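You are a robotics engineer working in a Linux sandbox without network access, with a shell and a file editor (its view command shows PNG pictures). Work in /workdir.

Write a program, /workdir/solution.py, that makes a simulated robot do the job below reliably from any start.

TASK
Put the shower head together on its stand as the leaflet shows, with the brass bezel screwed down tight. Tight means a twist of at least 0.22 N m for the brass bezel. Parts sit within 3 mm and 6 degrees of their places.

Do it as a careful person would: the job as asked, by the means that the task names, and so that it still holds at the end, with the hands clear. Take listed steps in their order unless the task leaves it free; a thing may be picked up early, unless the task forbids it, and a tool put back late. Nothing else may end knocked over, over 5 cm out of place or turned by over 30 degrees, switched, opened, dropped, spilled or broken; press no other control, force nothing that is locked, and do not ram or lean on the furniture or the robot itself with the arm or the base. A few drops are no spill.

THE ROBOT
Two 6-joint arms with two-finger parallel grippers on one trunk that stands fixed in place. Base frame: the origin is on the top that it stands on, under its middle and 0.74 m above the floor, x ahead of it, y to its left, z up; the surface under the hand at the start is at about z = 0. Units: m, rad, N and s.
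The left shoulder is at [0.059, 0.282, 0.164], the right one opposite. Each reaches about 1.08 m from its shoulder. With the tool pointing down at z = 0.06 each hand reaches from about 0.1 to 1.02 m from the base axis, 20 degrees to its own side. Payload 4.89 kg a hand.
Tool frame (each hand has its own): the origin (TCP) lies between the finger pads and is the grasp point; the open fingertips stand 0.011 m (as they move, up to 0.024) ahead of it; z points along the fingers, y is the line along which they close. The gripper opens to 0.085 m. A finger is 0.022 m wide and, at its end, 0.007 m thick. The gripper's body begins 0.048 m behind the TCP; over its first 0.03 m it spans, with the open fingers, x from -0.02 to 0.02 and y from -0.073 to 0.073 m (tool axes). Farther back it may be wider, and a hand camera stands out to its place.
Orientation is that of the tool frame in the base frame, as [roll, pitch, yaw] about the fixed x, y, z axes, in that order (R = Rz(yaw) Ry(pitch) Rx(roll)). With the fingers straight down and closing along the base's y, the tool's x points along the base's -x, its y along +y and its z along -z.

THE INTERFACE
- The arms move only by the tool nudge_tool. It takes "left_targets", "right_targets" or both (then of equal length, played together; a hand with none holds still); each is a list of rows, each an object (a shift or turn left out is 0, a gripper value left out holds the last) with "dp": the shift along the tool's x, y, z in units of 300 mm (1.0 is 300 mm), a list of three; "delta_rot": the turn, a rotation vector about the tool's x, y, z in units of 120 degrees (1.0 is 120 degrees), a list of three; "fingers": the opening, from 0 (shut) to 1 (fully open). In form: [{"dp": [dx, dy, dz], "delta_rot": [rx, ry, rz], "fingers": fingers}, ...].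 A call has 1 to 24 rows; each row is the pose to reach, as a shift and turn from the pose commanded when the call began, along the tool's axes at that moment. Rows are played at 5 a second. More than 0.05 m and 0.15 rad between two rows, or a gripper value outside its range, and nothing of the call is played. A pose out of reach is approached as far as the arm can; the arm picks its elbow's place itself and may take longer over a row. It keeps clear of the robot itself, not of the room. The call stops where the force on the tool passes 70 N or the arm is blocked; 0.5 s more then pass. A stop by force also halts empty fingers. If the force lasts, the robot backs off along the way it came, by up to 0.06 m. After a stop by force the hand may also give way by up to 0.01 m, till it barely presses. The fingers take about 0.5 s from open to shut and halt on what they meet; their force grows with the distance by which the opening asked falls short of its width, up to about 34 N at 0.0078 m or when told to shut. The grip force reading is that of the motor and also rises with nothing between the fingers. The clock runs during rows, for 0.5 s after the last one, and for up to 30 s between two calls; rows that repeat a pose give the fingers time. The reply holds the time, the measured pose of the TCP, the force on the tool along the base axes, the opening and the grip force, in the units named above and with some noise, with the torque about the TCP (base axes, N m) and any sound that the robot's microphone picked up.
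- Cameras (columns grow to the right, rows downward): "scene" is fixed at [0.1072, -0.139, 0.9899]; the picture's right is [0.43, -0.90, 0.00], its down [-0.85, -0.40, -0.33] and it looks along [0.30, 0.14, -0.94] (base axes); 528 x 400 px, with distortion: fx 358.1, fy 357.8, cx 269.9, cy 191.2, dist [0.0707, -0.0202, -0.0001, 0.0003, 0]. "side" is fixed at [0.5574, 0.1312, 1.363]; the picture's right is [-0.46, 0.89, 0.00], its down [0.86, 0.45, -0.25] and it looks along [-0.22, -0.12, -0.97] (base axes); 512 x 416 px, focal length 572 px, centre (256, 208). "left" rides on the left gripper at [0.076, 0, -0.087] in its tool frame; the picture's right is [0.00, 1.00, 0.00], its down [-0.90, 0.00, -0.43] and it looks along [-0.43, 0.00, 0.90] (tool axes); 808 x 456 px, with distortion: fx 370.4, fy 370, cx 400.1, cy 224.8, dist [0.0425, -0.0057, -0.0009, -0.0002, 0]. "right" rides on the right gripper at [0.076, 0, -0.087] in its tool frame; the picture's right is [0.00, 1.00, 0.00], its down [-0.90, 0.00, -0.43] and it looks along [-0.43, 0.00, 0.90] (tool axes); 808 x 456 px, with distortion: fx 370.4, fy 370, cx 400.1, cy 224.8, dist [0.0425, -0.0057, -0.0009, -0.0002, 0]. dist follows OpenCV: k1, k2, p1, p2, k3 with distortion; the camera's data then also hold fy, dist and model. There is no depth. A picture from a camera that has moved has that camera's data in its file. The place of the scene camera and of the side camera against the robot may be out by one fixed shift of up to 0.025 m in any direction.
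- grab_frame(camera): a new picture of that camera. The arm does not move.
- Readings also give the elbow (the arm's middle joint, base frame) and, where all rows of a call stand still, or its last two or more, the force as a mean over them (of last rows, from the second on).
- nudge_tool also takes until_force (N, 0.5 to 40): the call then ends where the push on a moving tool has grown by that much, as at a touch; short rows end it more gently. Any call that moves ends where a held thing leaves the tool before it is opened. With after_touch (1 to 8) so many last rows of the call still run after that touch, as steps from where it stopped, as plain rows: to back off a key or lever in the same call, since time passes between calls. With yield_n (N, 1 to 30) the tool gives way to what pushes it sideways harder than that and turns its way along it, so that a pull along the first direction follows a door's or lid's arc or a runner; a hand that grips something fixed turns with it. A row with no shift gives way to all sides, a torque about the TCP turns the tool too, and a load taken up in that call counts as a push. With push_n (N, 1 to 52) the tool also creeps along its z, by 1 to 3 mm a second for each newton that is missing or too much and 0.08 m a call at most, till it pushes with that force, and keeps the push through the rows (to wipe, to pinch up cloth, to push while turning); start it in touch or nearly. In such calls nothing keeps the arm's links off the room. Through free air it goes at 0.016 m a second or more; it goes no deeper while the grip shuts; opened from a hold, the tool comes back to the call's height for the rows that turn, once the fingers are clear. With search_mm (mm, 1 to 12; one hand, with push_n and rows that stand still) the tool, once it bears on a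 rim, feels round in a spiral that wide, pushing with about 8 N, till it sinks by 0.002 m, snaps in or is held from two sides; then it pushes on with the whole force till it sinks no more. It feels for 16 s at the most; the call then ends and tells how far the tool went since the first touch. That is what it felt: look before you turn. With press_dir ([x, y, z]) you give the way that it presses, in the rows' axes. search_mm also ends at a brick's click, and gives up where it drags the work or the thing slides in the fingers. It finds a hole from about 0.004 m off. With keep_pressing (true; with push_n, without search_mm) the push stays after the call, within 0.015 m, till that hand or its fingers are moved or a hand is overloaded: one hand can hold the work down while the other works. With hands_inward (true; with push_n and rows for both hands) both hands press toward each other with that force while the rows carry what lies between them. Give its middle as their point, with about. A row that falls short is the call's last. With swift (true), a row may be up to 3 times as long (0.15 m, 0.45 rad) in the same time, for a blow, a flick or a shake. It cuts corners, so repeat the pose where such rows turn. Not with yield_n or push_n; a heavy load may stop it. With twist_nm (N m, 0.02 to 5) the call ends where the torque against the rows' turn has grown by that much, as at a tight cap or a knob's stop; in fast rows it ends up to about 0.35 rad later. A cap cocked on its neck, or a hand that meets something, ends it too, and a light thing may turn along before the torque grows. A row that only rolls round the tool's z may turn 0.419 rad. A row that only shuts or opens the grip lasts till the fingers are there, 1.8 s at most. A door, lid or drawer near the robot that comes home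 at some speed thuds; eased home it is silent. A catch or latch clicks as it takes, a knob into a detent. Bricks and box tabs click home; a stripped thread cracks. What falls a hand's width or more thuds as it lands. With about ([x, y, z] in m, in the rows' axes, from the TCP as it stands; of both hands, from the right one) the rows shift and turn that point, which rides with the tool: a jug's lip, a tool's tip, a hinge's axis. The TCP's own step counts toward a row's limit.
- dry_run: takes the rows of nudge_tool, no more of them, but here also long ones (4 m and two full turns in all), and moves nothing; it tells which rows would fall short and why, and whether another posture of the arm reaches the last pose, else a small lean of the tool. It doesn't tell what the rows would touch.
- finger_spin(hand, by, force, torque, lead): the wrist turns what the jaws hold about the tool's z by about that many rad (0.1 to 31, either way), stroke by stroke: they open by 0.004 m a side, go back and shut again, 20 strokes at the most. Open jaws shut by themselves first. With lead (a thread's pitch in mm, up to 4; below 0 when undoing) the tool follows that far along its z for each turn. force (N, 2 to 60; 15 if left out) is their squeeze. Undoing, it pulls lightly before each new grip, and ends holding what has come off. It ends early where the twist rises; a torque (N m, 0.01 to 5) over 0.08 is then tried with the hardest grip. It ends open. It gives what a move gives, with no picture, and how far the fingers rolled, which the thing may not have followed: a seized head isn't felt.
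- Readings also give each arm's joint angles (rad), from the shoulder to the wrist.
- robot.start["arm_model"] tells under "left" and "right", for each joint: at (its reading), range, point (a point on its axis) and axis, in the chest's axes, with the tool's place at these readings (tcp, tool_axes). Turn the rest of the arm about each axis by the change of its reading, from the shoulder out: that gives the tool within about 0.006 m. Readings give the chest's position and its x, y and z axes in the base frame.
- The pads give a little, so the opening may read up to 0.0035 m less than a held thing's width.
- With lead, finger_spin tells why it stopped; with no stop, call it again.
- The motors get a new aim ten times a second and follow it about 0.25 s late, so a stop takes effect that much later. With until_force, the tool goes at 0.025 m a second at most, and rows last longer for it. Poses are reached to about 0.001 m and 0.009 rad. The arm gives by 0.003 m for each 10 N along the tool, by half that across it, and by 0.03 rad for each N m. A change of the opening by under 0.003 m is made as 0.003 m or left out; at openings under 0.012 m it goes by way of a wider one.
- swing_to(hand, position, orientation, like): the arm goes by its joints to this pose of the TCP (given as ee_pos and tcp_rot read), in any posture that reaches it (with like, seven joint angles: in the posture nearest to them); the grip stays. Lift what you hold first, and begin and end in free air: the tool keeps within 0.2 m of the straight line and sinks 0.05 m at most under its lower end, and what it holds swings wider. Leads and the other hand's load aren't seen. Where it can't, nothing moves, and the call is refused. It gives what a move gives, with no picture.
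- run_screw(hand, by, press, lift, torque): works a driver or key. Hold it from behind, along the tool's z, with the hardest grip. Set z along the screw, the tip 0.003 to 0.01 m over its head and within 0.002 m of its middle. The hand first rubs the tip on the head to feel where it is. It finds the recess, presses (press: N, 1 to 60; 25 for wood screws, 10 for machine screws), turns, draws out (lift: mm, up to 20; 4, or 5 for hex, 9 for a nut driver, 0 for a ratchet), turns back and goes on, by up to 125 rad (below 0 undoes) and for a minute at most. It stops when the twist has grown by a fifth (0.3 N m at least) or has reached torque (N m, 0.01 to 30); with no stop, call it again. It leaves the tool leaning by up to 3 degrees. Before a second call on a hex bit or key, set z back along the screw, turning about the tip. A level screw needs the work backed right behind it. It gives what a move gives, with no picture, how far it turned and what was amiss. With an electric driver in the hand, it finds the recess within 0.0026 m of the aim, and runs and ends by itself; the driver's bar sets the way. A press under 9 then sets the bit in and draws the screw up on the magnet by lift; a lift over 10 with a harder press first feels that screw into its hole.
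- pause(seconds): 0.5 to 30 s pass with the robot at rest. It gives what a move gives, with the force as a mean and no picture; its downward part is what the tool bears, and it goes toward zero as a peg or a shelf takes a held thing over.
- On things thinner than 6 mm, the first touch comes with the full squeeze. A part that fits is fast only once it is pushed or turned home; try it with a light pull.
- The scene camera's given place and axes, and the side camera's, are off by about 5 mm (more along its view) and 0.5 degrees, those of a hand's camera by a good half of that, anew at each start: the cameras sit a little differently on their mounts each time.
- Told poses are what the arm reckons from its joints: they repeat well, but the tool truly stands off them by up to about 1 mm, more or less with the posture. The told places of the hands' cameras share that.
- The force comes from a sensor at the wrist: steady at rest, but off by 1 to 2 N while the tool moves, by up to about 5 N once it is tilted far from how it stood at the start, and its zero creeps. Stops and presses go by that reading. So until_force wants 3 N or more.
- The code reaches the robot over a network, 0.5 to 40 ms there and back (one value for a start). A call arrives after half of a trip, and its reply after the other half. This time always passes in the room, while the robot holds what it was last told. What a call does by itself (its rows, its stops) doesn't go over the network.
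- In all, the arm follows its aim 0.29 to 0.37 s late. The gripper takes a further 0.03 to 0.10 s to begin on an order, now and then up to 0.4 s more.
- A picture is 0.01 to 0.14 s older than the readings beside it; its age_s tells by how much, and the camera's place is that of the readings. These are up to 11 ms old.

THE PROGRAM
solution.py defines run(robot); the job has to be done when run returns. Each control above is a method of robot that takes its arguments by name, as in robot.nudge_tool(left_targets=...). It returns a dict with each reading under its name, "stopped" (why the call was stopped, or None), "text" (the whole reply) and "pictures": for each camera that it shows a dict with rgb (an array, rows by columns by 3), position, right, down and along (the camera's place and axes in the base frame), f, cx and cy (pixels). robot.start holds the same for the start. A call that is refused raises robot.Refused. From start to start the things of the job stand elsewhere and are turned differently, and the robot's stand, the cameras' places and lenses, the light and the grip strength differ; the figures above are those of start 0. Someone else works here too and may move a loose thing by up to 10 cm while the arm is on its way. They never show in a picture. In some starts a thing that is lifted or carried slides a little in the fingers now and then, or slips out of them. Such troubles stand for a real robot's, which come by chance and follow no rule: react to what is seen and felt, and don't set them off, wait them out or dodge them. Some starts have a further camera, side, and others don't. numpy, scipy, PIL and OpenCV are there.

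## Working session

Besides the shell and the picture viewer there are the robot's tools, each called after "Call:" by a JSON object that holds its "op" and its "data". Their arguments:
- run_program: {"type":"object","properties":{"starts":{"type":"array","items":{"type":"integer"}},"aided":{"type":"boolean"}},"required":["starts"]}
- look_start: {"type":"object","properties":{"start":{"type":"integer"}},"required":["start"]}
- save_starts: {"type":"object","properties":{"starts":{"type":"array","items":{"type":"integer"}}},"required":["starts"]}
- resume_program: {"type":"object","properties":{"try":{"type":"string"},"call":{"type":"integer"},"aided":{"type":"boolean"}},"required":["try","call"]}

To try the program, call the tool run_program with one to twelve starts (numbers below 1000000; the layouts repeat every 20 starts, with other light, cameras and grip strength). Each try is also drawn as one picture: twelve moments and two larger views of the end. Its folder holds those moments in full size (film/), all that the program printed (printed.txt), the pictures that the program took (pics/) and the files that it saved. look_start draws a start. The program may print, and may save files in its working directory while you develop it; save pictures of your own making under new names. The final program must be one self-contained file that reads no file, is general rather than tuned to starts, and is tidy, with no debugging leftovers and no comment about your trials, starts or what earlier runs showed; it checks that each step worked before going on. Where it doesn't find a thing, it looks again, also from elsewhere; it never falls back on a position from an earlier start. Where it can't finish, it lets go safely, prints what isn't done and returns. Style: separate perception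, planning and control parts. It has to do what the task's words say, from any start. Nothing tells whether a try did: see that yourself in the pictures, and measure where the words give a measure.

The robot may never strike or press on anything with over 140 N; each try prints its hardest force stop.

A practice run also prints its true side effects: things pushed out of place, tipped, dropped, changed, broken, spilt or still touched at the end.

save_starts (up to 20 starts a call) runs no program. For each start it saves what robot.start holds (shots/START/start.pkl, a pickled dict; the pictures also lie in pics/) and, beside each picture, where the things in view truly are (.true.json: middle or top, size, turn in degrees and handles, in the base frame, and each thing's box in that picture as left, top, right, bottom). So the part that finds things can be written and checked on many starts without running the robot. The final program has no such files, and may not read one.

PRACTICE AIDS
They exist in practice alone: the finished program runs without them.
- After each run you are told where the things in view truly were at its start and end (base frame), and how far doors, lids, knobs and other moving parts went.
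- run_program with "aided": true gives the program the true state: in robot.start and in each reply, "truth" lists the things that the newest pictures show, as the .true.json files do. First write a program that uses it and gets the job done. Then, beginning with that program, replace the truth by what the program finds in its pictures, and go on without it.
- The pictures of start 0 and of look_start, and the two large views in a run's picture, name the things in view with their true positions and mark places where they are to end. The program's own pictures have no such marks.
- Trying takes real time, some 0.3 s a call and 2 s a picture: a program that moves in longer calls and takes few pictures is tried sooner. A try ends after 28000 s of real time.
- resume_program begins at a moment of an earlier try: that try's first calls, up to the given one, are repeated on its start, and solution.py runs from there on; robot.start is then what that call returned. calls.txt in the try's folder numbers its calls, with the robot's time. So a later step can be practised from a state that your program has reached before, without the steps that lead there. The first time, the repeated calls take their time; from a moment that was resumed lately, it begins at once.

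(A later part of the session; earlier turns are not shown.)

```bash
cd /workdir && grep -A200 "look v039_regrip" runs/029_start140/printed.txt | grep -v settle | sed "s/\['head pan[^]]*\]'//" | cut -c1-250; ls runs | grep -E "^0(19|2[0-5])"; for r in runs/02[0-5]*; do echo $r; grep -vE "^ *$" $r/printed.txt | tail -22 | cut -c1-220; done | head -170
```

```text
  look v039_regrip right t=228 real=398
    228.9 r grip<regrip<screw_down n=1  p=[336.3 -35.  136.1] yaw=-167 F=[-1.4  2.7  2. ] Tz=0.00 w=59.2 
    232.8 r roll<screw_down<put_on n=14 {'push_n': 4, 'twist_nm': 0.3} p=[335.2 -35.7 134.1] yaw=-131 F=[-2.9  1.3  1.2] Tz=0.06 w=58.8 
    233.8 r grip<regrip<screw_down n=1  p=[336.2 -36.2 134.2] yaw=-131 F=[-0.1 -0.4  0.3] Tz=0.02 w=69.7 
    237.2 r roll<regrip<screw_down n=14  p=[336.7 -36.4 133.8] yaw=-163 F=[ 0.3 -0.2  0. ] Tz=0.02 w=69.7 
  look v040_regrip right t=244 real=438
    245.0 r grip<regrip<screw_down n=1  p=[336.  -35.2 133.8] yaw=-163 F=[1.7 2.3 0.8] Tz=0.02 w=59.2 
    248.9 r roll<screw_down<put_on n=14 {'push_n': 4, 'twist_nm': 0.3} p=[335.8 -35.1 131.4] yaw=-127 F=[-1.3  4.4  3.4] Tz=0.06 w=59.2 
    250.4 r grip<regrip<screw_down n=1  p=[335.8 -35.1 131.3] yaw=-127 F=[ 0.2 -0.5  0.3] Tz=0.02 w=68.7 
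    253.8 r roll<regrip<screw_down n=14  p=[336.4 -36.  130.5] yaw=-158 F=[ 0.  -0.8  0.1] Tz=0.01 w=68.7 
  look v041_regrip right t=255 real=476
    255.8 r grip<regrip<screw_down n=1  p=[336.  -35.2 131.8] yaw=-159 F=[ 0.7 -0.6  0.4] Tz=0.01 w=59.5 
    257.2 r roll<screw_down<put_on n=4 {'push_n': 4, 'twist_nm': 0.3} p=[335.9 -35.5 131.3] yaw=129 F=[-0.3 -0.9  2.1] Tz=0.05 w=59.5 
    262.9 r roll<screw_down<put_on n=24 {'twist_nm': 0.22} p=[335.6 -35.4 130.8] yaw=89 F=[0.7 0.  0.8] Tz=-0.09 w=59.5 ['stopped in row 24 (right hand): the torque grew by the amount asked; the commanded pose is now the measured on']
    263.7 r roll<screw_down<put_on n=1  p=[335.6 -35.3 130.8] yaw=89 F=[ 0.2 -0.8  0.2] Tz=0.32 w=59.5 
    264.6 r roll<screw_down<put_on n=1  p=[335.6 -35.3 130.8] yaw=88 F=[ 0.8 -0.7  0.7] Tz=0.30 w=59.2 
    265.4 r roll<screw_down<put_on n=1  p=[335.6 -35.3 130.8] yaw=87 F=[ 0.6 -0.9  0.6] Tz=0.28 w=59.2 
    266.2 r roll<screw_down<put_on n=1  p=[335.6 -35.2 130.8] yaw=86 F=[ 0.5 -0.5  0.8] Tz=0.19 w=59.2 
    267.1 r roll<screw_down<put_on n=1  p=[335.6 -35.2 130.8] yaw=85 F=[ 0.5 -0.4  0.8] Tz=0.17 w=58.8 
    267.9 r roll<screw_down<put_on n=1  p=[335.6 -35.2 130.8] yaw=84 F=[ 0.4 -0.4  0.7] Tz=0.17 w=58.8 
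    268.7 r roll<screw_down<put_on n=1  p=[335.6 -35.1 130.9] yaw=82 F=[ 0.3 -0.2  0.6] Tz=0.15 w=58.8 
    269.6 r roll<screw_down<put_on n=1  p=[335.6 -35.1 130.9] yaw=82 F=[ 0.1 -0.1  0.5] Tz=0.28 w=58.5 
bezel: 3.04 turns, 0.15 N m
    270.6 r grip<screw_down<put_on n=1  p=[335.6 -35.1 130.9] yaw=81 F=[-0.3 -0.2  0.8] Tz=0.01 w=70.0 
    272.0 r feel<shift<inspect n=4  p=[335.4 -35.5 165.7] yaw=81 F=[ 0.5 -0.8 -0.1] Tz=-0.01 w=70.0 
    273.1 r grip<inspect<put_on n=1  p=[335.5 -35.5 165.7] yaw=81 F=[ 0.5 -0.8 -0.2] Tz=0.00 w=85.3 
    273.9 r feel<move<travel n=1  p=[336.2 -36.  175.1] yaw=81 F=[ 0.5 -0.5  0. ] Tz=-0.01 w=85.3 
  look v042_inspect right t=274 real=580
  measure inspect brass bezel q=0.90 [ 0.3359 -0.0362  0.1066] tilt [-0.8  0.1] vs guess [-0.3 -0.7  0.6] truth [([0.335, -0.035, 0.113], [0.106, 0.121], 0)]
   seen Sighting(pose=array([ 0.3359, -0.0362,  0.1066, -0.0135,  0.002 ,  0.    ]), quality=0.9028426010905886)
    277.0 r feel<move<travel n=11  p=[ 274.1 -329.4  520.1] yaw=-0 F=[ 0.5 -0.2 -0.2] Tz=-0.01 w=85.3 
019_start8
020_start8
021_start8
022_start8
023_start8
024_start8
025_start8
runs/020_start8
spin t 295.1 p [ 0.3346 -0.0355  0.128 ] rpy [-3.131  0.     3.021] F [ 0.2 -0.1  0.9] T [0.03 0.02 0.01] open 0.0733 gf 0.1 stop the twist at the wrist rose to the torque asked for
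[('nozzle', 179.0, [0.335, -0.035, 0.118]), ('sealin', -90.0, [0.334, -0.036, 0.104]), ('brass ', 3.0, [0.335, -0.035, 0.113]), ('shower', -90.0, [0.335, -0.035, 0.062]), ('shower', -90.0, [0.37, -0.035, 0.011]), ('showe
torque 0.3
   NOTE ['fingers rolled: 0.087', 'strokes: 2', 'stopped: the twist at the wrist rose to the torque asked for']
spin t 306.9 p [ 0.3353 -0.0356  0.1284] rpy [-3.138  0.005  2.917] F [0.1 0.  0.4] T [0.02 0.   0.  ] open 0.0733 gf 0.1 stop the twist at the wrist rose to the torque asked for
[('nozzle', -165.0, [0.335, -0.035, 0.119]), ('sealin', -86.0, [0.328, -0.028, 0.106]), ('brass ', 25.0, [0.335, -0.036, 0.115]), ('shower', -90.0, [0.335, -0.035, 0.062]), ('shower', -90.0, [0.37, -0.035, 0.011]), ('sho
torque 0.5
   NOTE ['fingers rolled: 1.396', 'strokes: 3', 'stopped: the twist at the wrist rose to the torque asked for']
spin t 323.0 p [ 0.3313 -0.0429  0.1302] rpy [-3.141 -0.002  0.843] F [-0.1  0.1  0.4] T [ 0.   -0.02  0.  ] open 0.0736 gf 0.0 stop the twist at the wrist rose to the torque asked for
[('nozzle', -173.0, [0.335, -0.039, 0.119]), ('sealin', -93.0, [0.328, -0.031, 0.106]), ('brass ', 19.0, [0.335, -0.039, 0.114]), ('shower', -98.0, [0.335, -0.039, 0.062]), ('shower', -90.0, [0.37, -0.035, 0.011]), ('sho
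torque 0.8
   NOTE ['fingers rolled: 6.283', 'strokes: 4']
spin t 364.2 p [ 0.334  -0.0401  0.1334] rpy [ 3.14   0.005 -2.232] F [ 0.1 -0.2  0.5] T [0.06 0.   0.01] open 0.074 gf 0.1 stop None
[('nozzle', -175.0, [0.335, -0.04, 0.119]), ('sealin', -94.0, [0.327, -0.031, 0.105]), ('brass ', 20.0, [0.334, -0.04, 0.114]), ('shower', -100.0, [0.335, -0.04, 0.062]), ('shower', -90.0, [0.37, -0.035, 0.011]), ('showe
torque 1.2
   NOTE ['fingers rolled: 6.283', 'strokes: 6']
spin t 405.9 p [ 0.3336 -0.0413  0.1345] rpy [ 3.126  0.007 -2.262] F [0.5 0.1 0.7] T [0.01 0.07 0.  ] open 0.0736 gf 0.1 stop None
[('nozzle', -176.0, [0.335, -0.04, 0.119]), ('sealin', -96.0, [0.328, -0.031, 0.105]), ('brass ', 19.0, [0.335, -0.04, 0.114]), ('shower', -102.0, [0.335, -0.04, 0.062]), ('shower', -90.0, [0.37, -0.035, 0.011]), ('showe
torque 2.0
   NOTE ['fingers rolled: 0.681', 'strokes: 1', 'stopped: the grip shut on nothing']
spin t 423.3 p [ 0.3339 -0.0411  0.1452] rpy [ 3.126  0.016 -2.086] F [0.5 0.6 0.4] T [-0.02  0.01  0.  ] open 0.0411 gf 30.6 stop the grip shut on nothing
[('nozzle', -175.0, [0.334, -0.04, 0.119]), ('sealin', -96.0, [0.328, -0.031, 0.106]), ('brass ', 20.0, [0.334, -0.041, 0.114]), ('shower', -102.0, [0.335, -0.04, 0.062]), ('shower', -90.0, [0.37, -0.035, 0.011]), ('show
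runs/021_start8
0 yaw 178.3 [ 0.3348 -0.0352  0.1291] F [-0.5 -2.6  0.9] T [-0.15  0.11  0.19] 0.0585 [(179.0, [0.336, -0.035, 0.118]), (-90.0, [0.334, -0.036, 0.104]), (10.0, [0.335, -0.035, 0.113]), (-90.0, [0.335, -0.035, 0.062])] 
1 yaw 176.6 [ 0.3349 -0.0352  0.1291] F [-1.8 -3.4  2.1] T [-0.26  0.1   0.21] 0.0585 [(179.0, [0.336, -0.035, 0.118]), (-90.0, [0.334, -0.036, 0.104]), (9.0, [0.335, -0.035, 0.113]), (-90.0, [0.335, -0.035, 0.062])] 
2 yaw 174.7 [ 0.3349 -0.0352  0.129 ] F [-2.1 -4.   1.7] T [-0.12  0.04  0.48] 0.0585 [(179.0, [0.336, -0.035, 0.118]), (-90.0, [0.334, -0.036, 0.104]), (7.0, [0.335, -0.035, 0.113]), (-90.0, [0.335, -0.035, 0.062])] 
3 yaw 172.8 [ 0.3354 -0.0354  0.129 ] F [-1.2 -4.5  0.5] T [0.08 0.03 0.58] 0.0588 [(179.0, [0.336, -0.035, 0.118]), (-90.0, [0.334, -0.036, 0.104]), (5.0, [0.335, -0.035, 0.113]), (-90.0, [0.335, -0.035, 0.062])] 
4 yaw 171.1 [ 0.3354 -0.0355  0.129 ] F [ 0.2 -1.1  0.4] T [ 0.04 -0.02  0.68] 0.0588 [(179.0, [0.336, -0.035, 0.118]), (-90.0, [0.334, -0.036, 0.104]), (5.0, [0.335, -0.035, 0.113]), (-90.0, [0.335, -0.035, 0.062])] 
5 yaw 168.9 [ 0.3352 -0.0355  0.1289] F [ 0.1 -1.1  0.3] T [ 0.08 -0.02  0.68] 0.0592 [(179.0, [0.336, -0.035, 0.118]), (-90.0, [0.334, -0.036, 0.104]), (5.0, [0.335, -0.035, 0.113]), (-90.0, [0.335, -0.035, 0.062])] 
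6 yaw 166.7 [ 0.3355 -0.0355  0.1288] F [ 0.1 -3.4  0.7] T [0.03 0.06 0.51] 0.0592 [(179.0, [0.336, -0.035, 0.118]), (-90.0, [0.334, -0.036, 0.104]), (5.0, [0.335, -0.035, 0.113]), (-90.0, [0.335, -0.035, 0.062])] 
7 yaw 164.9 [ 0.3345 -0.0353  0.1288] F [ 0.3 -2.6  0.7] T [0.   0.   0.48] 0.0597 [(179.0, [0.336, -0.035, 0.118]), (-90.0, [0.334, -0.036, 0.104]), (5.0, [0.335, -0.035, 0.113]), (-90.0, [0.335, -0.035, 0.062])] 
8 yaw 162.7 [ 0.3348 -0.0354  0.1287] F [ 0.1 -1.3  0.1] T [-0.02 -0.02  0.4 ] 0.0597 [(179.0, [0.336, -0.035, 0.118]), (-90.0, [0.334, -0.036, 0.104]), (5.0, [0.335, -0.035, 0.113]), (-90.0, [0.335, -0.035, 0.062])] 
9 yaw 160.6 [ 0.335  -0.0355  0.1286] F [-0.1 -1.3  1. ] T [ 0.04 -0.02  0.36] 0.0597 [(179.0, [0.336, -0.035, 0.118]), (-90.0, [0.334, -0.036, 0.104]), (5.0, [0.335, -0.035, 0.113]), (-90.0, [0.335, -0.035, 0.062])] 
10 yaw 158.2 [ 0.3354 -0.0356  0.1287] F [-0.2 -3.5  1. ] T [0.01 0.04 0.29] 0.0592 [(179.0, [0.336, -0.035, 0.118]), (-90.0, [0.334, -0.036, 0.104]), (5.0, [0.335, -0.035, 0.113]), (-90.0, [0.335, -0.035, 0.062])] 
11 yaw 156.3 [ 0.3347 -0.0353  0.1287] F [-2.  -3.7  1.2] T [ 0.04 -0.03  0.13] 0.0592 [(179.0, [0.336, -0.035, 0.118]), (-90.0, [0.334, -0.036, 0.104]), (5.0, [0.335, -0.035, 0.113]), (-90.0, [0.335, -0.035, 0.062])] 
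12 yaw 154.3 [ 0.3352 -0.0355  0.1287] F [-0.9 -4.1  1.7] T [-0.1   0.06  0.1 ] 0.0588 [(179.0, [0.336, -0.035, 0.118]), (-90.0, [0.334, -0.036, 0.104]), (5.0, [0.335, -0.035, 0.113]), (-90.0, [0.335, -0.035, 0.062])] 
13 yaw 152.2 [ 0.3352 -0.0355  0.1288] F [-1.3 -4.8  1.7] T [0.08 0.02 0.12] 0.0585 [(179.0, [0.336, -0.035, 0.118]), (-90.0, [0.334, -0.036, 0.104]), (5.0, [0.335, -0.035, 0.113]), (-90.0, [0.335, -0.035, 0.062])] 
14 yaw 150.9 [ 0.335  -0.0355  0.1288] F [-2.  -3.5  1.5] T [-0.13  0.09  0.55] 0.0585 [(179.0, [0.336, -0.035, 0.118]), (-90.0, [0.334, -0.036, 0.104]), (5.0, [0.335, -0.035, 0.113]), (-90.0, [0.335, -0.035, 0.062])] 
15 yaw 149.2 [ 0.3352 -0.0356  0.1287] F [ 1.7 -1.3  0. ] T [0.11 0.06 0.63] 0.0588 [(179.0, [0.336, -0.035, 0.118]), (-90.0, [0.334, -0.036, 0.104]), (5.0, [0.335, -0.035, 0.113]), (-90.0, [0.335, -0.035, 0.062])] 
16 yaw 146.9 [ 0.3348 -0.0354  0.1285] F [-0.2 -3.   0.6] T [0.   0.02 0.59] 0.0592 [(179.0, [0.336, -0.035, 0.118]), (-90.0, [0.334, -0.036, 0.104]), (5.0, [0.335, -0.035, 0.113]), (-90.0, [0.335, -0.035, 0.062])] 
17 yaw 145.1 [ 0.335  -0.0354  0.1286] F [-1.2 -3.7  0.7] T [0.01 0.01 0.57] 0.0592 [(179.0, [0.336, -0.035, 0.118]), (-90.0, [0.334, -0.036, 0.104]), (5.0, [0.335, -0.035, 0.113]), (-90.0, [0.335, -0.035, 0.062])] 
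18 yaw 142.7 [ 0.335  -0.0355  0.1287] F [-0.7 -3.5  0.7] T [-0.12  0.17  0.48] 0.0597 [(179.0, [0.336, -0.035, 0.118]), (-90.0, [0.334, -0.036, 0.104]), (5.0, [0.335, -0.035, 0.113]), (-90.0, [0.335, -0.035, 0.062])] 
19 yaw 140.8 [ 0.3352 -0.0356  0.1286] F [-2.4 -4.5  1.1] T [-0.04 -0.03  0.46] 0.0597 [(179.0, [0.336, -0.035, 0.118]), (-90.0, [0.334, -0.036, 0.104]), (5.0, [0.335, -0.035, 0.113]), (-90.0, [0.335, -0.035, 0.062])] 
20 yaw 138.7 [ 0.3349 -0.0354  0.1287] F [-3.  -4.9  0.6] T [ 0.02 -0.09  0.4 ] 0.0597 [(179.0, [0.336, -0.035, 0.118]), (-90.0, [0.334, -0.036, 0.104]), (5.0, [0.335, -0.035, 0.113]), (-90.0, [0.335, -0.035, 0.062])] 
21 yaw 136.4 [ 0.335  -0.0355  0.1287] F [-1.7 -3.7  0.8] T [-0.05  0.04  0.32] 0.0597 [(179.0, [0.336, -0.035, 0.118]), (-90.0, [0.334, -0.036, 0.104]), (5.0, [0.335, -0.035, 0.113]), (-90.0, [0.335, -0.035, 0.062])] 
runs/022_start8
start t 296.0 yaw 173.1 [ 0.3346 -0.0355  0.1281] F [ 0.2 -0.2  0.9] T [ 0.05  0.02 -0.01] 0.0733 [(179.0, [0.335, -0.035, 0.118]), (-90.0, [0.334, -0.036, 0.104]), (3.0, [0.335, -0.035, 0.113]), (-90.0, [0.335, -0.035, 
pause t 311.6 yaw 173.1 [ 0.3346 -0.0355  0.1281] F [ 0.1 -0.1  0.5] T [0.03 0.01 0.  ] 0.0733 [(179.0, [0.335, -0.035, 0.118]), (-90.0, [0.334, -0.036, 0.104]), (3.0, [0.335, -0.035, 0.113]), (-90.0, [0.335, -0.035, 0.0
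grip t 313.3 yaw 172.9 [ 0.3345 -0.0355  0.1282] F [0.1 1.  0.4] T [-0.33  0.02  0.07] 0.0585 [(179.0, [0.335, -0.035, 0.118]), (-90.0, [0.334, -0.036, 0.104]), (3.0, [0.335, -0.035, 0.113]), (-90.0, [0.335, -0.035, 0.06
twist t 314.3 yaw 172.5 [ 0.3344 -0.0355  0.1281] F [0.3 1.2 0.8] T [ 0.01 -0.08  0.12] 0.0585 [(179.0, [0.335, -0.035, 0.118]), (-90.0, [0.334, -0.036, 0.104]), (3.0, [0.335, -0.035, 0.113]), (-90.0, [0.335, -0.035, 0.0
   NOTE ['stopped in row 3 (right hand): the torque grew by the amount asked; the commanded pose is now the measured one']
open t 315.4 yaw 172.5 [ 0.3344 -0.0355  0.1281] F [-0.1 -0.2  1. ] T [ 0.06 -0.04 -0.02] 0.07 [(179.0, [0.335, -0.035, 0.118]), (-90.0, [0.334, -0.036, 0.104]), (3.0, [0.335, -0.035, 0.113]), (-90.0, [0.335, -0.035, 0.0
grip t 317.1 yaw 172.4 [ 0.3343 -0.0355  0.1281] F [0.6 1.1 1.1] T [-0.45  0.1  -0.06] 0.0585 [(179.0, [0.335, -0.035, 0.118]), (-90.0, [0.334, -0.036, 0.104]), (3.0, [0.335, -0.035, 0.113]), (-90.0, [0.335, -0.035, 0.06
twist t 318.2 yaw 172.0 [ 0.3342 -0.0355  0.1281] F [-1.1 -0.7  2.7] T [-0.23  0.11 -0.29] 0.0585 [(179.0, [0.335, -0.035, 0.118]), (-90.0, [0.334, -0.036, 0.104]), (3.0, [0.335, -0.035, 0.113]), (-90.0, [0.335, -0.035, 
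   NOTE ['stopped in row 3 (right hand): the torque grew by the amount asked; the commanded pose is now the measured one']
open t 319.2 yaw 172.5 [ 0.3342 -0.0355  0.128 ] F [ 0.2 -0.3  0.5] T [ 0.06  0.01 -0.02] 0.07 [(179.0, [0.335, -0.035, 0.118]), (-90.0, [0.334, -0.036, 0.104]), (3.0, [0.335, -0.035, 0.113]), (-90.0, [0.335, -0.035, 0.0
grip t 320.9 yaw 172.4 [ 0.3341 -0.0356  0.1281] F [0.7 0.5 0.3] T [ 0.31 -0.14  0.24] 0.0585 [(179.0, [0.335, -0.035, 0.118]), (-90.0, [0.334, -0.036, 0.104]), (3.0, [0.335, -0.035, 0.113]), (-90.0, [0.335, -0.035, 0.06
twist t 322.0 yaw 172.0 [ 0.3339 -0.0354  0.1282] F [-0.1  0.1  0.3] T [ 0.45 -0.17  0.  ] 0.0585 [(179.0, [0.335, -0.035, 0.118]), (-90.0, [0.334, -0.036, 0.104]), (3.0, [0.335, -0.035, 0.113]), (-90.0, [0.335, -0.035, 
   NOTE ['stopped in row 3 (right hand): the torque grew by the amount asked; the commanded pose is now the measured one']
open t 323.0 yaw 172.5 [ 0.3339 -0.0354  0.1281] F [-0.3  0.1  0. ] T [ 0.02 -0.06 -0.01] 0.07 [(179.0, [0.335, -0.035, 0.118]), (-90.0, [0.334, -0.036, 0.104]), (3.0, [0.335, -0.035, 0.113]), (-90.0, [0.335, -0.035, 0.0
spin t 334.9 yaw 172.2 [ 0.3337 -0.0355  0.1281] F [-0.1  0.2  0.8] T [-0.01 -0.02 -0.02] 0.0733 [(179.0, [0.335, -0.035, 0.118]), (-90.0, [0.334, -0.036, 0.104]), (3.0, [0.334, -0.035, 0.113]), (-90.0, [0.334, -0.035, 0
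   NOTE ['fingers rolled: 0.0', 'strokes: 2', 'stopped: the twist at the wrist rose to the torque asked for']
spin t 346.8 yaw 171.9 [ 0.3334 -0.0356  0.1279] F [-0.4 -0.1  0.6] T [ 0.05 -0.08 -0.01] 0.0733 [(179.0, [0.335, -0.035, 0.118]), (-90.0, [0.334, -0.036, 0.104]), (3.0, [0.334, -0.036, 0.113]), (-90.0, [0.334, -0.036, 0
   NOTE ['fingers rolled: 0.0', 'strokes: 2', 'stopped: the twist at the wrist rose to the torque asked for']
spin t 358.3 yaw 171.9 [ 0.3333 -0.0357  0.1277] F [0.  0.1 0.6] T [ 0.   -0.02 -0.01] 0.0733 [(179.0, [0.335, -0.036, 0.118]), (-90.0, [0.334, -0.037, 0.104]), (3.0, [0.334, -0.036, 0.113]), (-90.0, [0.334, -0.036, 0.06
   NOTE ['fingers rolled: 0.0', 'strokes: 2', 'stopped: the twist at the wrist rose to the torque asked for']
runs/023_start8
z 0.127 w 0.0575 yaw -179.8 [ 0.335  -0.0353  0.1275] F [ 1.  -3.   1.3] T [0.02 0.14 0.  ] 0.0585 1.3 [(12.0, [0.335, -0.035, 0.113])] 
    std [0.0157 0.0271 0.0076] mean [0.0217 0.11   0.005 ]
z 0.127 w 0.056 yaw -179.8 [ 0.3349 -0.0353  0.1273] F [1.5 0.3 0.7] T [0.33 0.   0.1 ] 0.0585 17.6 [(12.0, [0.335, -0.035, 0.113])] 
    std [0.1949 0.0839 0.1147] mean [ 0.0983  0.0517 -0.0033]
z 0.127 w 0.054 yaw -179.7 [ 0.335  -0.0351  0.1273] F [-0.8 -0.7  5. ] T [-0.15  0.05 -0.08] 0.0585 17.4 [(12.0, [0.335, -0.035, 0.113])] 
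    std [0.162  0.0869 0.0732] mean [-0.01   -0.0483  0.005 ]
z 0.127 w 0.0 yaw -179.7 [ 0.3348 -0.0351  0.1272] F [ 1.2 -4.4  1.7] T [ 0.55 -0.06 -0.06] 0.0585 30.1 [(12.0, [0.335, -0.035, 0.113])] 
    std [0.4034 0.0711 0.0869] mean [ 0.2133 -0.0967 -0.015 ]
z 0.133 w 0.0575 yaw 179.7 [ 0.3337 -0.0355  0.1338] F [ 0.  -1.   1.7] T [-0.03  0.01 -0.02] 0.0585 1.2 [(12.0, [0.335, -0.035, 0.113])] 
    std [0.0197 0.0304 0.009 ] mean [-0.0467  0.005  -0.0083]
z 0.133 w 0.056 yaw 179.8 [ 0.335  -0.0353  0.1333] F [ 1.7 -2.9  1. ] T [-0.01 -0.07  0.01] 0.0585 18.1 [(12.0, [0.335, -0.035, 0.113])] 
    std [0.0452 0.035  0.0134] mean [ 0.0283 -0.0867  0.0283]
z 0.133 w 0.054 yaw -179.9 [ 0.3346 -0.0352  0.1329] F [0.5 0.4 1.3] T [ 0.22 -0.07  0.09] 0.0585 18.3 [(12.0, [0.335, -0.035, 0.113])] 
    std [0.1617 0.0528 0.0923] mean [ 0.1167 -0.015  -0.0017]
z 0.133 w 0.0 yaw 179.7 [ 0.335  -0.0352  0.1339] F [-2.  -2.6  1.3] T [-0.17  0.13 -0.01] 0.0585 31.0 [(11.0, [0.334, -0.035, 0.113])] 
    std [0.1256 0.0324 0.0285] mean [-0.2417  0.1083  0.0117]
spin yaw 168.5 [ 0.3343 -0.0353  0.1289] F [ 0.3 -0.1  0.7] T [0.04 0.01 0.  ] 0.0736 0.1 [(3.0, [0.334, -0.035, 0.113])] it turns too hard, or the strokes slip, at about 1.03 N m
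   NOTE ['fingers rolled: 0.209', 'strokes: 3', 'stopped: it turns too hard, or the strokes slip, at about 1.03 N m']
spin yaw 146.9 [ 0.3341 -0.0354  0.1288] F [-0.1 -0.5  0.8] T [ 0.09 -0.04 -0.02] 0.074 0.2 [(6.0, [0.334, -0.035, 0.113])] it turns too hard, or the strokes slip, at about 0.89 N m
   NOTE ['fingers rolled: 0.401', 'strokes: 3', 'stopped: it turns too hard, or the strokes slip, at about 0.89 N m']
runs/024_start8
3 t 300.3 real 155 yaw 174.2 [ 0.3346 -0.0351  0.1317] F [-2.4 -3.8  0.3] T [ 0.12 -0.02  0.02] 0.0597 18.4 [(-90.0, [0.334, -0.036, 0.104]), (-8.0, [0.335, -0.035, 0.115])] 
      [ 0.01 -0.04  0.03  0.02] 0.005
4 t 303.8 real 175 yaw 172.7 [ 0.3346 -0.0351  0.1316] F [-1.1 -1.4  1.4] T [ 0.23 -0.06 -0.02] 0.0597 17.5 [(-90.0, [0.334, -0.036, 0.104]), (-10.0, [0.335, -0.035, 0.115])] 
      [-0.03 -0.03 -0.06 -0.02] -0.034999999999999996
5 t 307.2 real 195 yaw 171.2 [ 0.3346 -0.0351  0.1316] F [1.1 0.6 0.7] T [ 0.14 -0.02  0.03] 0.0597 17.4 [(-90.0, [0.334, -0.036, 0.104]), (-12.0, [0.335, -0.035, 0.115])] 
      [0.03 0.01 0.02 0.03] 0.0225
6 t 311.6 real 221 yaw 169.7 [ 0.3346 -0.0351  0.1317] F [ 0.3 -0.6  0.4] T [-0.03  0.17 -0.04] 0.0597 17.8 [(-90.0, [0.334, -0.036, 0.104]), (-13.0, [0.335, -0.035, 0.115])] 
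      [-0.05 -0.02  0.02 -0.04] -0.0225
7 t 315.1 real 241 yaw 168.1 [ 0.3346 -0.0351  0.1318] F [-0.2 -0.8  0.4] T [0.22 0.   0.01] 0.0597 17.3 [(-90.0, [0.334, -0.036, 0.104]), (-15.0, [0.335, -0.035, 0.115])] 
      [ 0.03 -0.03 -0.01  0.01] 0.0
8 t 318.5 real 259 yaw 166.6 [ 0.3346 -0.0351  0.1319] F [-0.5 -0.5  0.2] T [-0.11  0.07 -0.04] 0.0597 17.4 [(-90.0, [0.334, -0.036, 0.104]), (-16.0, [0.335, -0.035, 0.115])] 
      [ 0.03  0.    0.03 -0.04] 0.004999999999999999
9 t 322.0 real 278 yaw 165.1 [ 0.3346 -0.0351  0.132 ] F [0.4 0.  0.5] T [ 0.19 -0.03  0.04] 0.0597 17.3 [(-90.0, [0.334, -0.036, 0.104]), (-18.0, [0.335, -0.035, 0.115])] 
      [0.02 0.02 0.01 0.04] 0.0225
10 t 325.4 real 296 yaw 163.5 [ 0.3346 -0.0351  0.1321] F [ 0.4 -0.8  0.5] T [0.26 0.04 0.03] 0.0597 17.4 [(-90.0, [0.334, -0.036, 0.104]), (-19.0, [0.335, -0.035, 0.115])] 
      [ 0.   -0.04 -0.02  0.03] -0.0075
11 t 328.9 real 316 yaw 162.0 [ 0.3346 -0.0351  0.1322] F [0.3 0.4 0.6] T [-0.19  0.07 -0.01] 0.0597 17.7 [(-90.0, [0.334, -0.036, 0.104]), (-21.0, [0.335, -0.035, 0.115])] 
      [ 0.03  0.04 -0.02 -0.01] 0.01
12 t 332.4 real 334 yaw 160.5 [ 0.3346 -0.0348  0.1322] F [-0.9 -2.  -0.2] T [-0.05  0.04  0.04] 0.0597 17.7 [(-90.0, [0.334, -0.036, 0.104]), (-23.0, [0.335, -0.035, 0.115])] 
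      [ 0.02 -0.01 -0.04  0.04] 0.0025000000000000005
13 t 335.8 real 352 yaw 158.9 [ 0.3346 -0.0348  0.1323] F [0.2 0.1 0.8] T [-0.16  0.07 -0.02] 0.0597 17.4 [(-90.0, [0.334, -0.036, 0.104]), (-24.0, [0.335, -0.035, 0.115])] 
      [ 0.05  0.   -0.04 -0.02] -0.0024999999999999996
runs/025_start8
['stopped', 'text', 'clock', 'left_ee_pos', 'left_tcp_rot', 'left_wrist_force', 'left_mean force', 'left_wrist_torque', 'left_opening', 'left_gripper_force', 'left_joint angles', 'left_elbow', 'right_ee_pos', 'right_tcp_
grip t 197.4 real 4 q7 0.672 [ 0.3342 -0.0352  0.134 ] [-3.134 -0.002  3.137] F [0.5 0.  0.1] T [ 0.04  0.06 -0.01] 0.0585 19.0 [(-90.0, [0.335, -0.036, 0.104]), (11.0, [0.335, -0.035, 0.119]), (-90.0, [0.335, -0.035, 0.
stroke 2.13 t 199.3 real 13 q7 2.798 [ 0.335  -0.0348  0.1333] [-3.138  0.005  1.007] F [ 0.5 -1.7  3.4] T [0.21 0.14 0.04] 0.0585 18.8 [(-90.0, [0.335, -0.036, 0.104]), (-111.0, [0.335, -0.035, 0.119]), (-90.0, [0.335, 
back t 204.3 real 20 q7 -2.606 [ 0.3344 -0.0339  0.132 ] [3.138 0.004 0.129] F [ 0.  -0.7  0.8] T [0.1 0.  0. ] 0.0692 0.1 [(-90.0, [0.335, -0.036, 0.104]), (-111.0, [0.335, -0.035, 0.119]), (-90.0, [0.335, -0.035, 0.062
stroke 7.53 t 209.3 real 38 q7 2.8 [ 0.3349 -0.0351  0.1299] [3.141 0.    1.005] F [ 0.  -0.9  3.5] T [0.07 0.01 0.03] 0.0592 18.2 [(-90.0, [0.335, -0.036, 0.104]), (-61.0, [0.335, -0.035, 0.117]), (-90.0, [0.335, -0.035
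back t 213.8 real 42 q7 -2.608 [ 0.3345 -0.0351  0.1287] [ 3.14  -0.002  0.131] F [ 0.  -0.9  0.4] T [ 0.16  0.   -0.01] 0.0689 0.1 [(-90.0, [0.335, -0.036, 0.104]), (-62.0, [0.335, -0.035, 0.117]), (-90.0, [0.335, -0.03
stroke 12.95 t 218.7 real 61 q7 2.806 [ 0.3347 -0.0352  0.1271] [-3.14   0.005  0.998] F [ 0.  -1.1  3.6] T [ 0.11  0.14 -0.01] 0.0597 17.7 [(-90.0, [0.335, -0.036, 0.104]), (-12.0, [0.335, -0.035, 0.115]), (-90.0, [0.33
back t 223.2 real 64 q7 -2.604 [ 0.3343 -0.0353  0.1261] [-3.141  0.     0.126] F [ 0.1 -0.4  0.4] T [0.07 0.01 0.  ] 0.0692 0.1 [(-90.0, [0.335, -0.036, 0.104]), (-12.0, [0.335, -0.035, 0.115]), (-90.0, [0.335, -0.035, 
stroke 18.35 t 228.0 real 84 q7 2.8 [ 0.3345 -0.0354  0.1247] [-3.14   0.002  1.005] F [ 1.2 -1.   0.8] T [ 0.05 -0.14 -0.01] 0.0597 18.3 [(-90.0, [0.335, -0.036, 0.104]), (39.0, [0.335, -0.035, 0.113]), (-90.0, [0.335, 
back t 232.5 real 89 q7 -2.602 [ 0.3345 -0.0351  0.1243] [3.138 0.    0.125] F [-0.2  0.1  0.6] T [ 0.01 -0.02  0.01] 0.0692 0.1 [(-90.0, [0.335, -0.036, 0.104]), (39.0, [0.335, -0.035, 0.113]), (-90.0, [0.335, -0.035, 0
stroke 18.50 t 234.7 real 98 q7 -2.449 [ 0.3345 -0.0351  0.1244] [ 3.138 -0.002 -0.026] F [ 0.2 -0.4  2.4] T [ 0.05 -0.01  0.04] 0.0588 17.7 [(-90.0, [0.335, -0.036, 0.104]), (30.0, [0.335, -0.035, 0.113]), (-90.0, [0.33
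slow t 238.1 real 113 q7 -2.059 [ 0.3347 -0.0351  0.1242] [ 3.136 -0.004 -0.415] F [ 0.  -0.6  3.4] T [-0.07  0.14 -0.25] 0.0585 17.1 [(-90.0, [0.335, -0.036, 0.104]), (10.0, [0.335, -0.035, 0.113]), (-90.0, [0.335, -0.0
   NOTE ['stopped in row 15 (right hand): the torque grew by the amount asked; the commanded pose is now the measured one']
0 t 239.0 real 117 q7 -2.058 [ 0.3347 -0.0351  0.1242] [ 3.136 -0.004 -0.417] F [0.2 0.1 2.7] T [-0.29  0.2   0.1 ] 0.0585 16.9 [(-90.0, [0.335, -0.036, 0.104]), (10.0, [0.335, -0.035, 0.113]), (-90.0, [0.335, -0.035, 0.
1 t 239.8 real 121 q7 -2.039 [ 0.3348 -0.0352  0.1242] [ 3.136 -0.003 -0.436] F [ 0.2 -0.3  1.5] T [-0.16  0.08  0.25] 0.0585 17.4 [(-90.0, [0.334, -0.036, 0.104]), (9.0, [0.335, -0.035, 0.113]), (-90.0, [0.335, -0.035, 
2 t 240.7 real 125 q7 -2.021 [ 0.3348 -0.0352  0.1242] [ 3.136 -0.004 -0.454] F [1.3 0.9 1. ] T [-0.14 -0.02  0.38] 0.0585 17.0 [(-90.0, [0.334, -0.036, 0.104]), (8.0, [0.335, -0.035, 0.113]), (-90.0, [0.335, -0.035, 0.0
3 t 241.6 real 129 q7 -2.0 [ 0.3348 -0.0351  0.1239] [ 3.137 -0.004 -0.474] F [ 0.7 -0.4  0.5] T [ 0.25 -0.12  0.46] 0.0585 17.0 [(-90.0, [0.334, -0.036, 0.104]), (7.0, [0.335, -0.035, 0.113]), (-90.0, [0.335, -0.035, 0.
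4 t 242.4 real 133 q7 -1.981 [ 0.3347 -0.0351  0.1239] [ 3.136 -0.004 -0.496] F [ 0.2 -0.4  0.1] T [0.04 0.03 0.56] 0.0585 17.2 [(-90.0, [0.334, -0.036, 0.104]), (6.0, [0.335, -0.035, 0.113]), (-90.0, [0.335, -0.035, 0.0
open t 243.5 real 134 q7 -1.963 [ 0.3347 -0.0351  0.1239] [ 3.136 -0.003 -0.513] F [ 0.2 -0.3  0.1] T [0.05 0.02 0.  ] 0.07 0.1 [(-90.0, [0.334, -0.036, 0.104]), (6.0, [0.335, -0.035, 0.113]), (-90.0, [0.335, -0.035, 0.0
```

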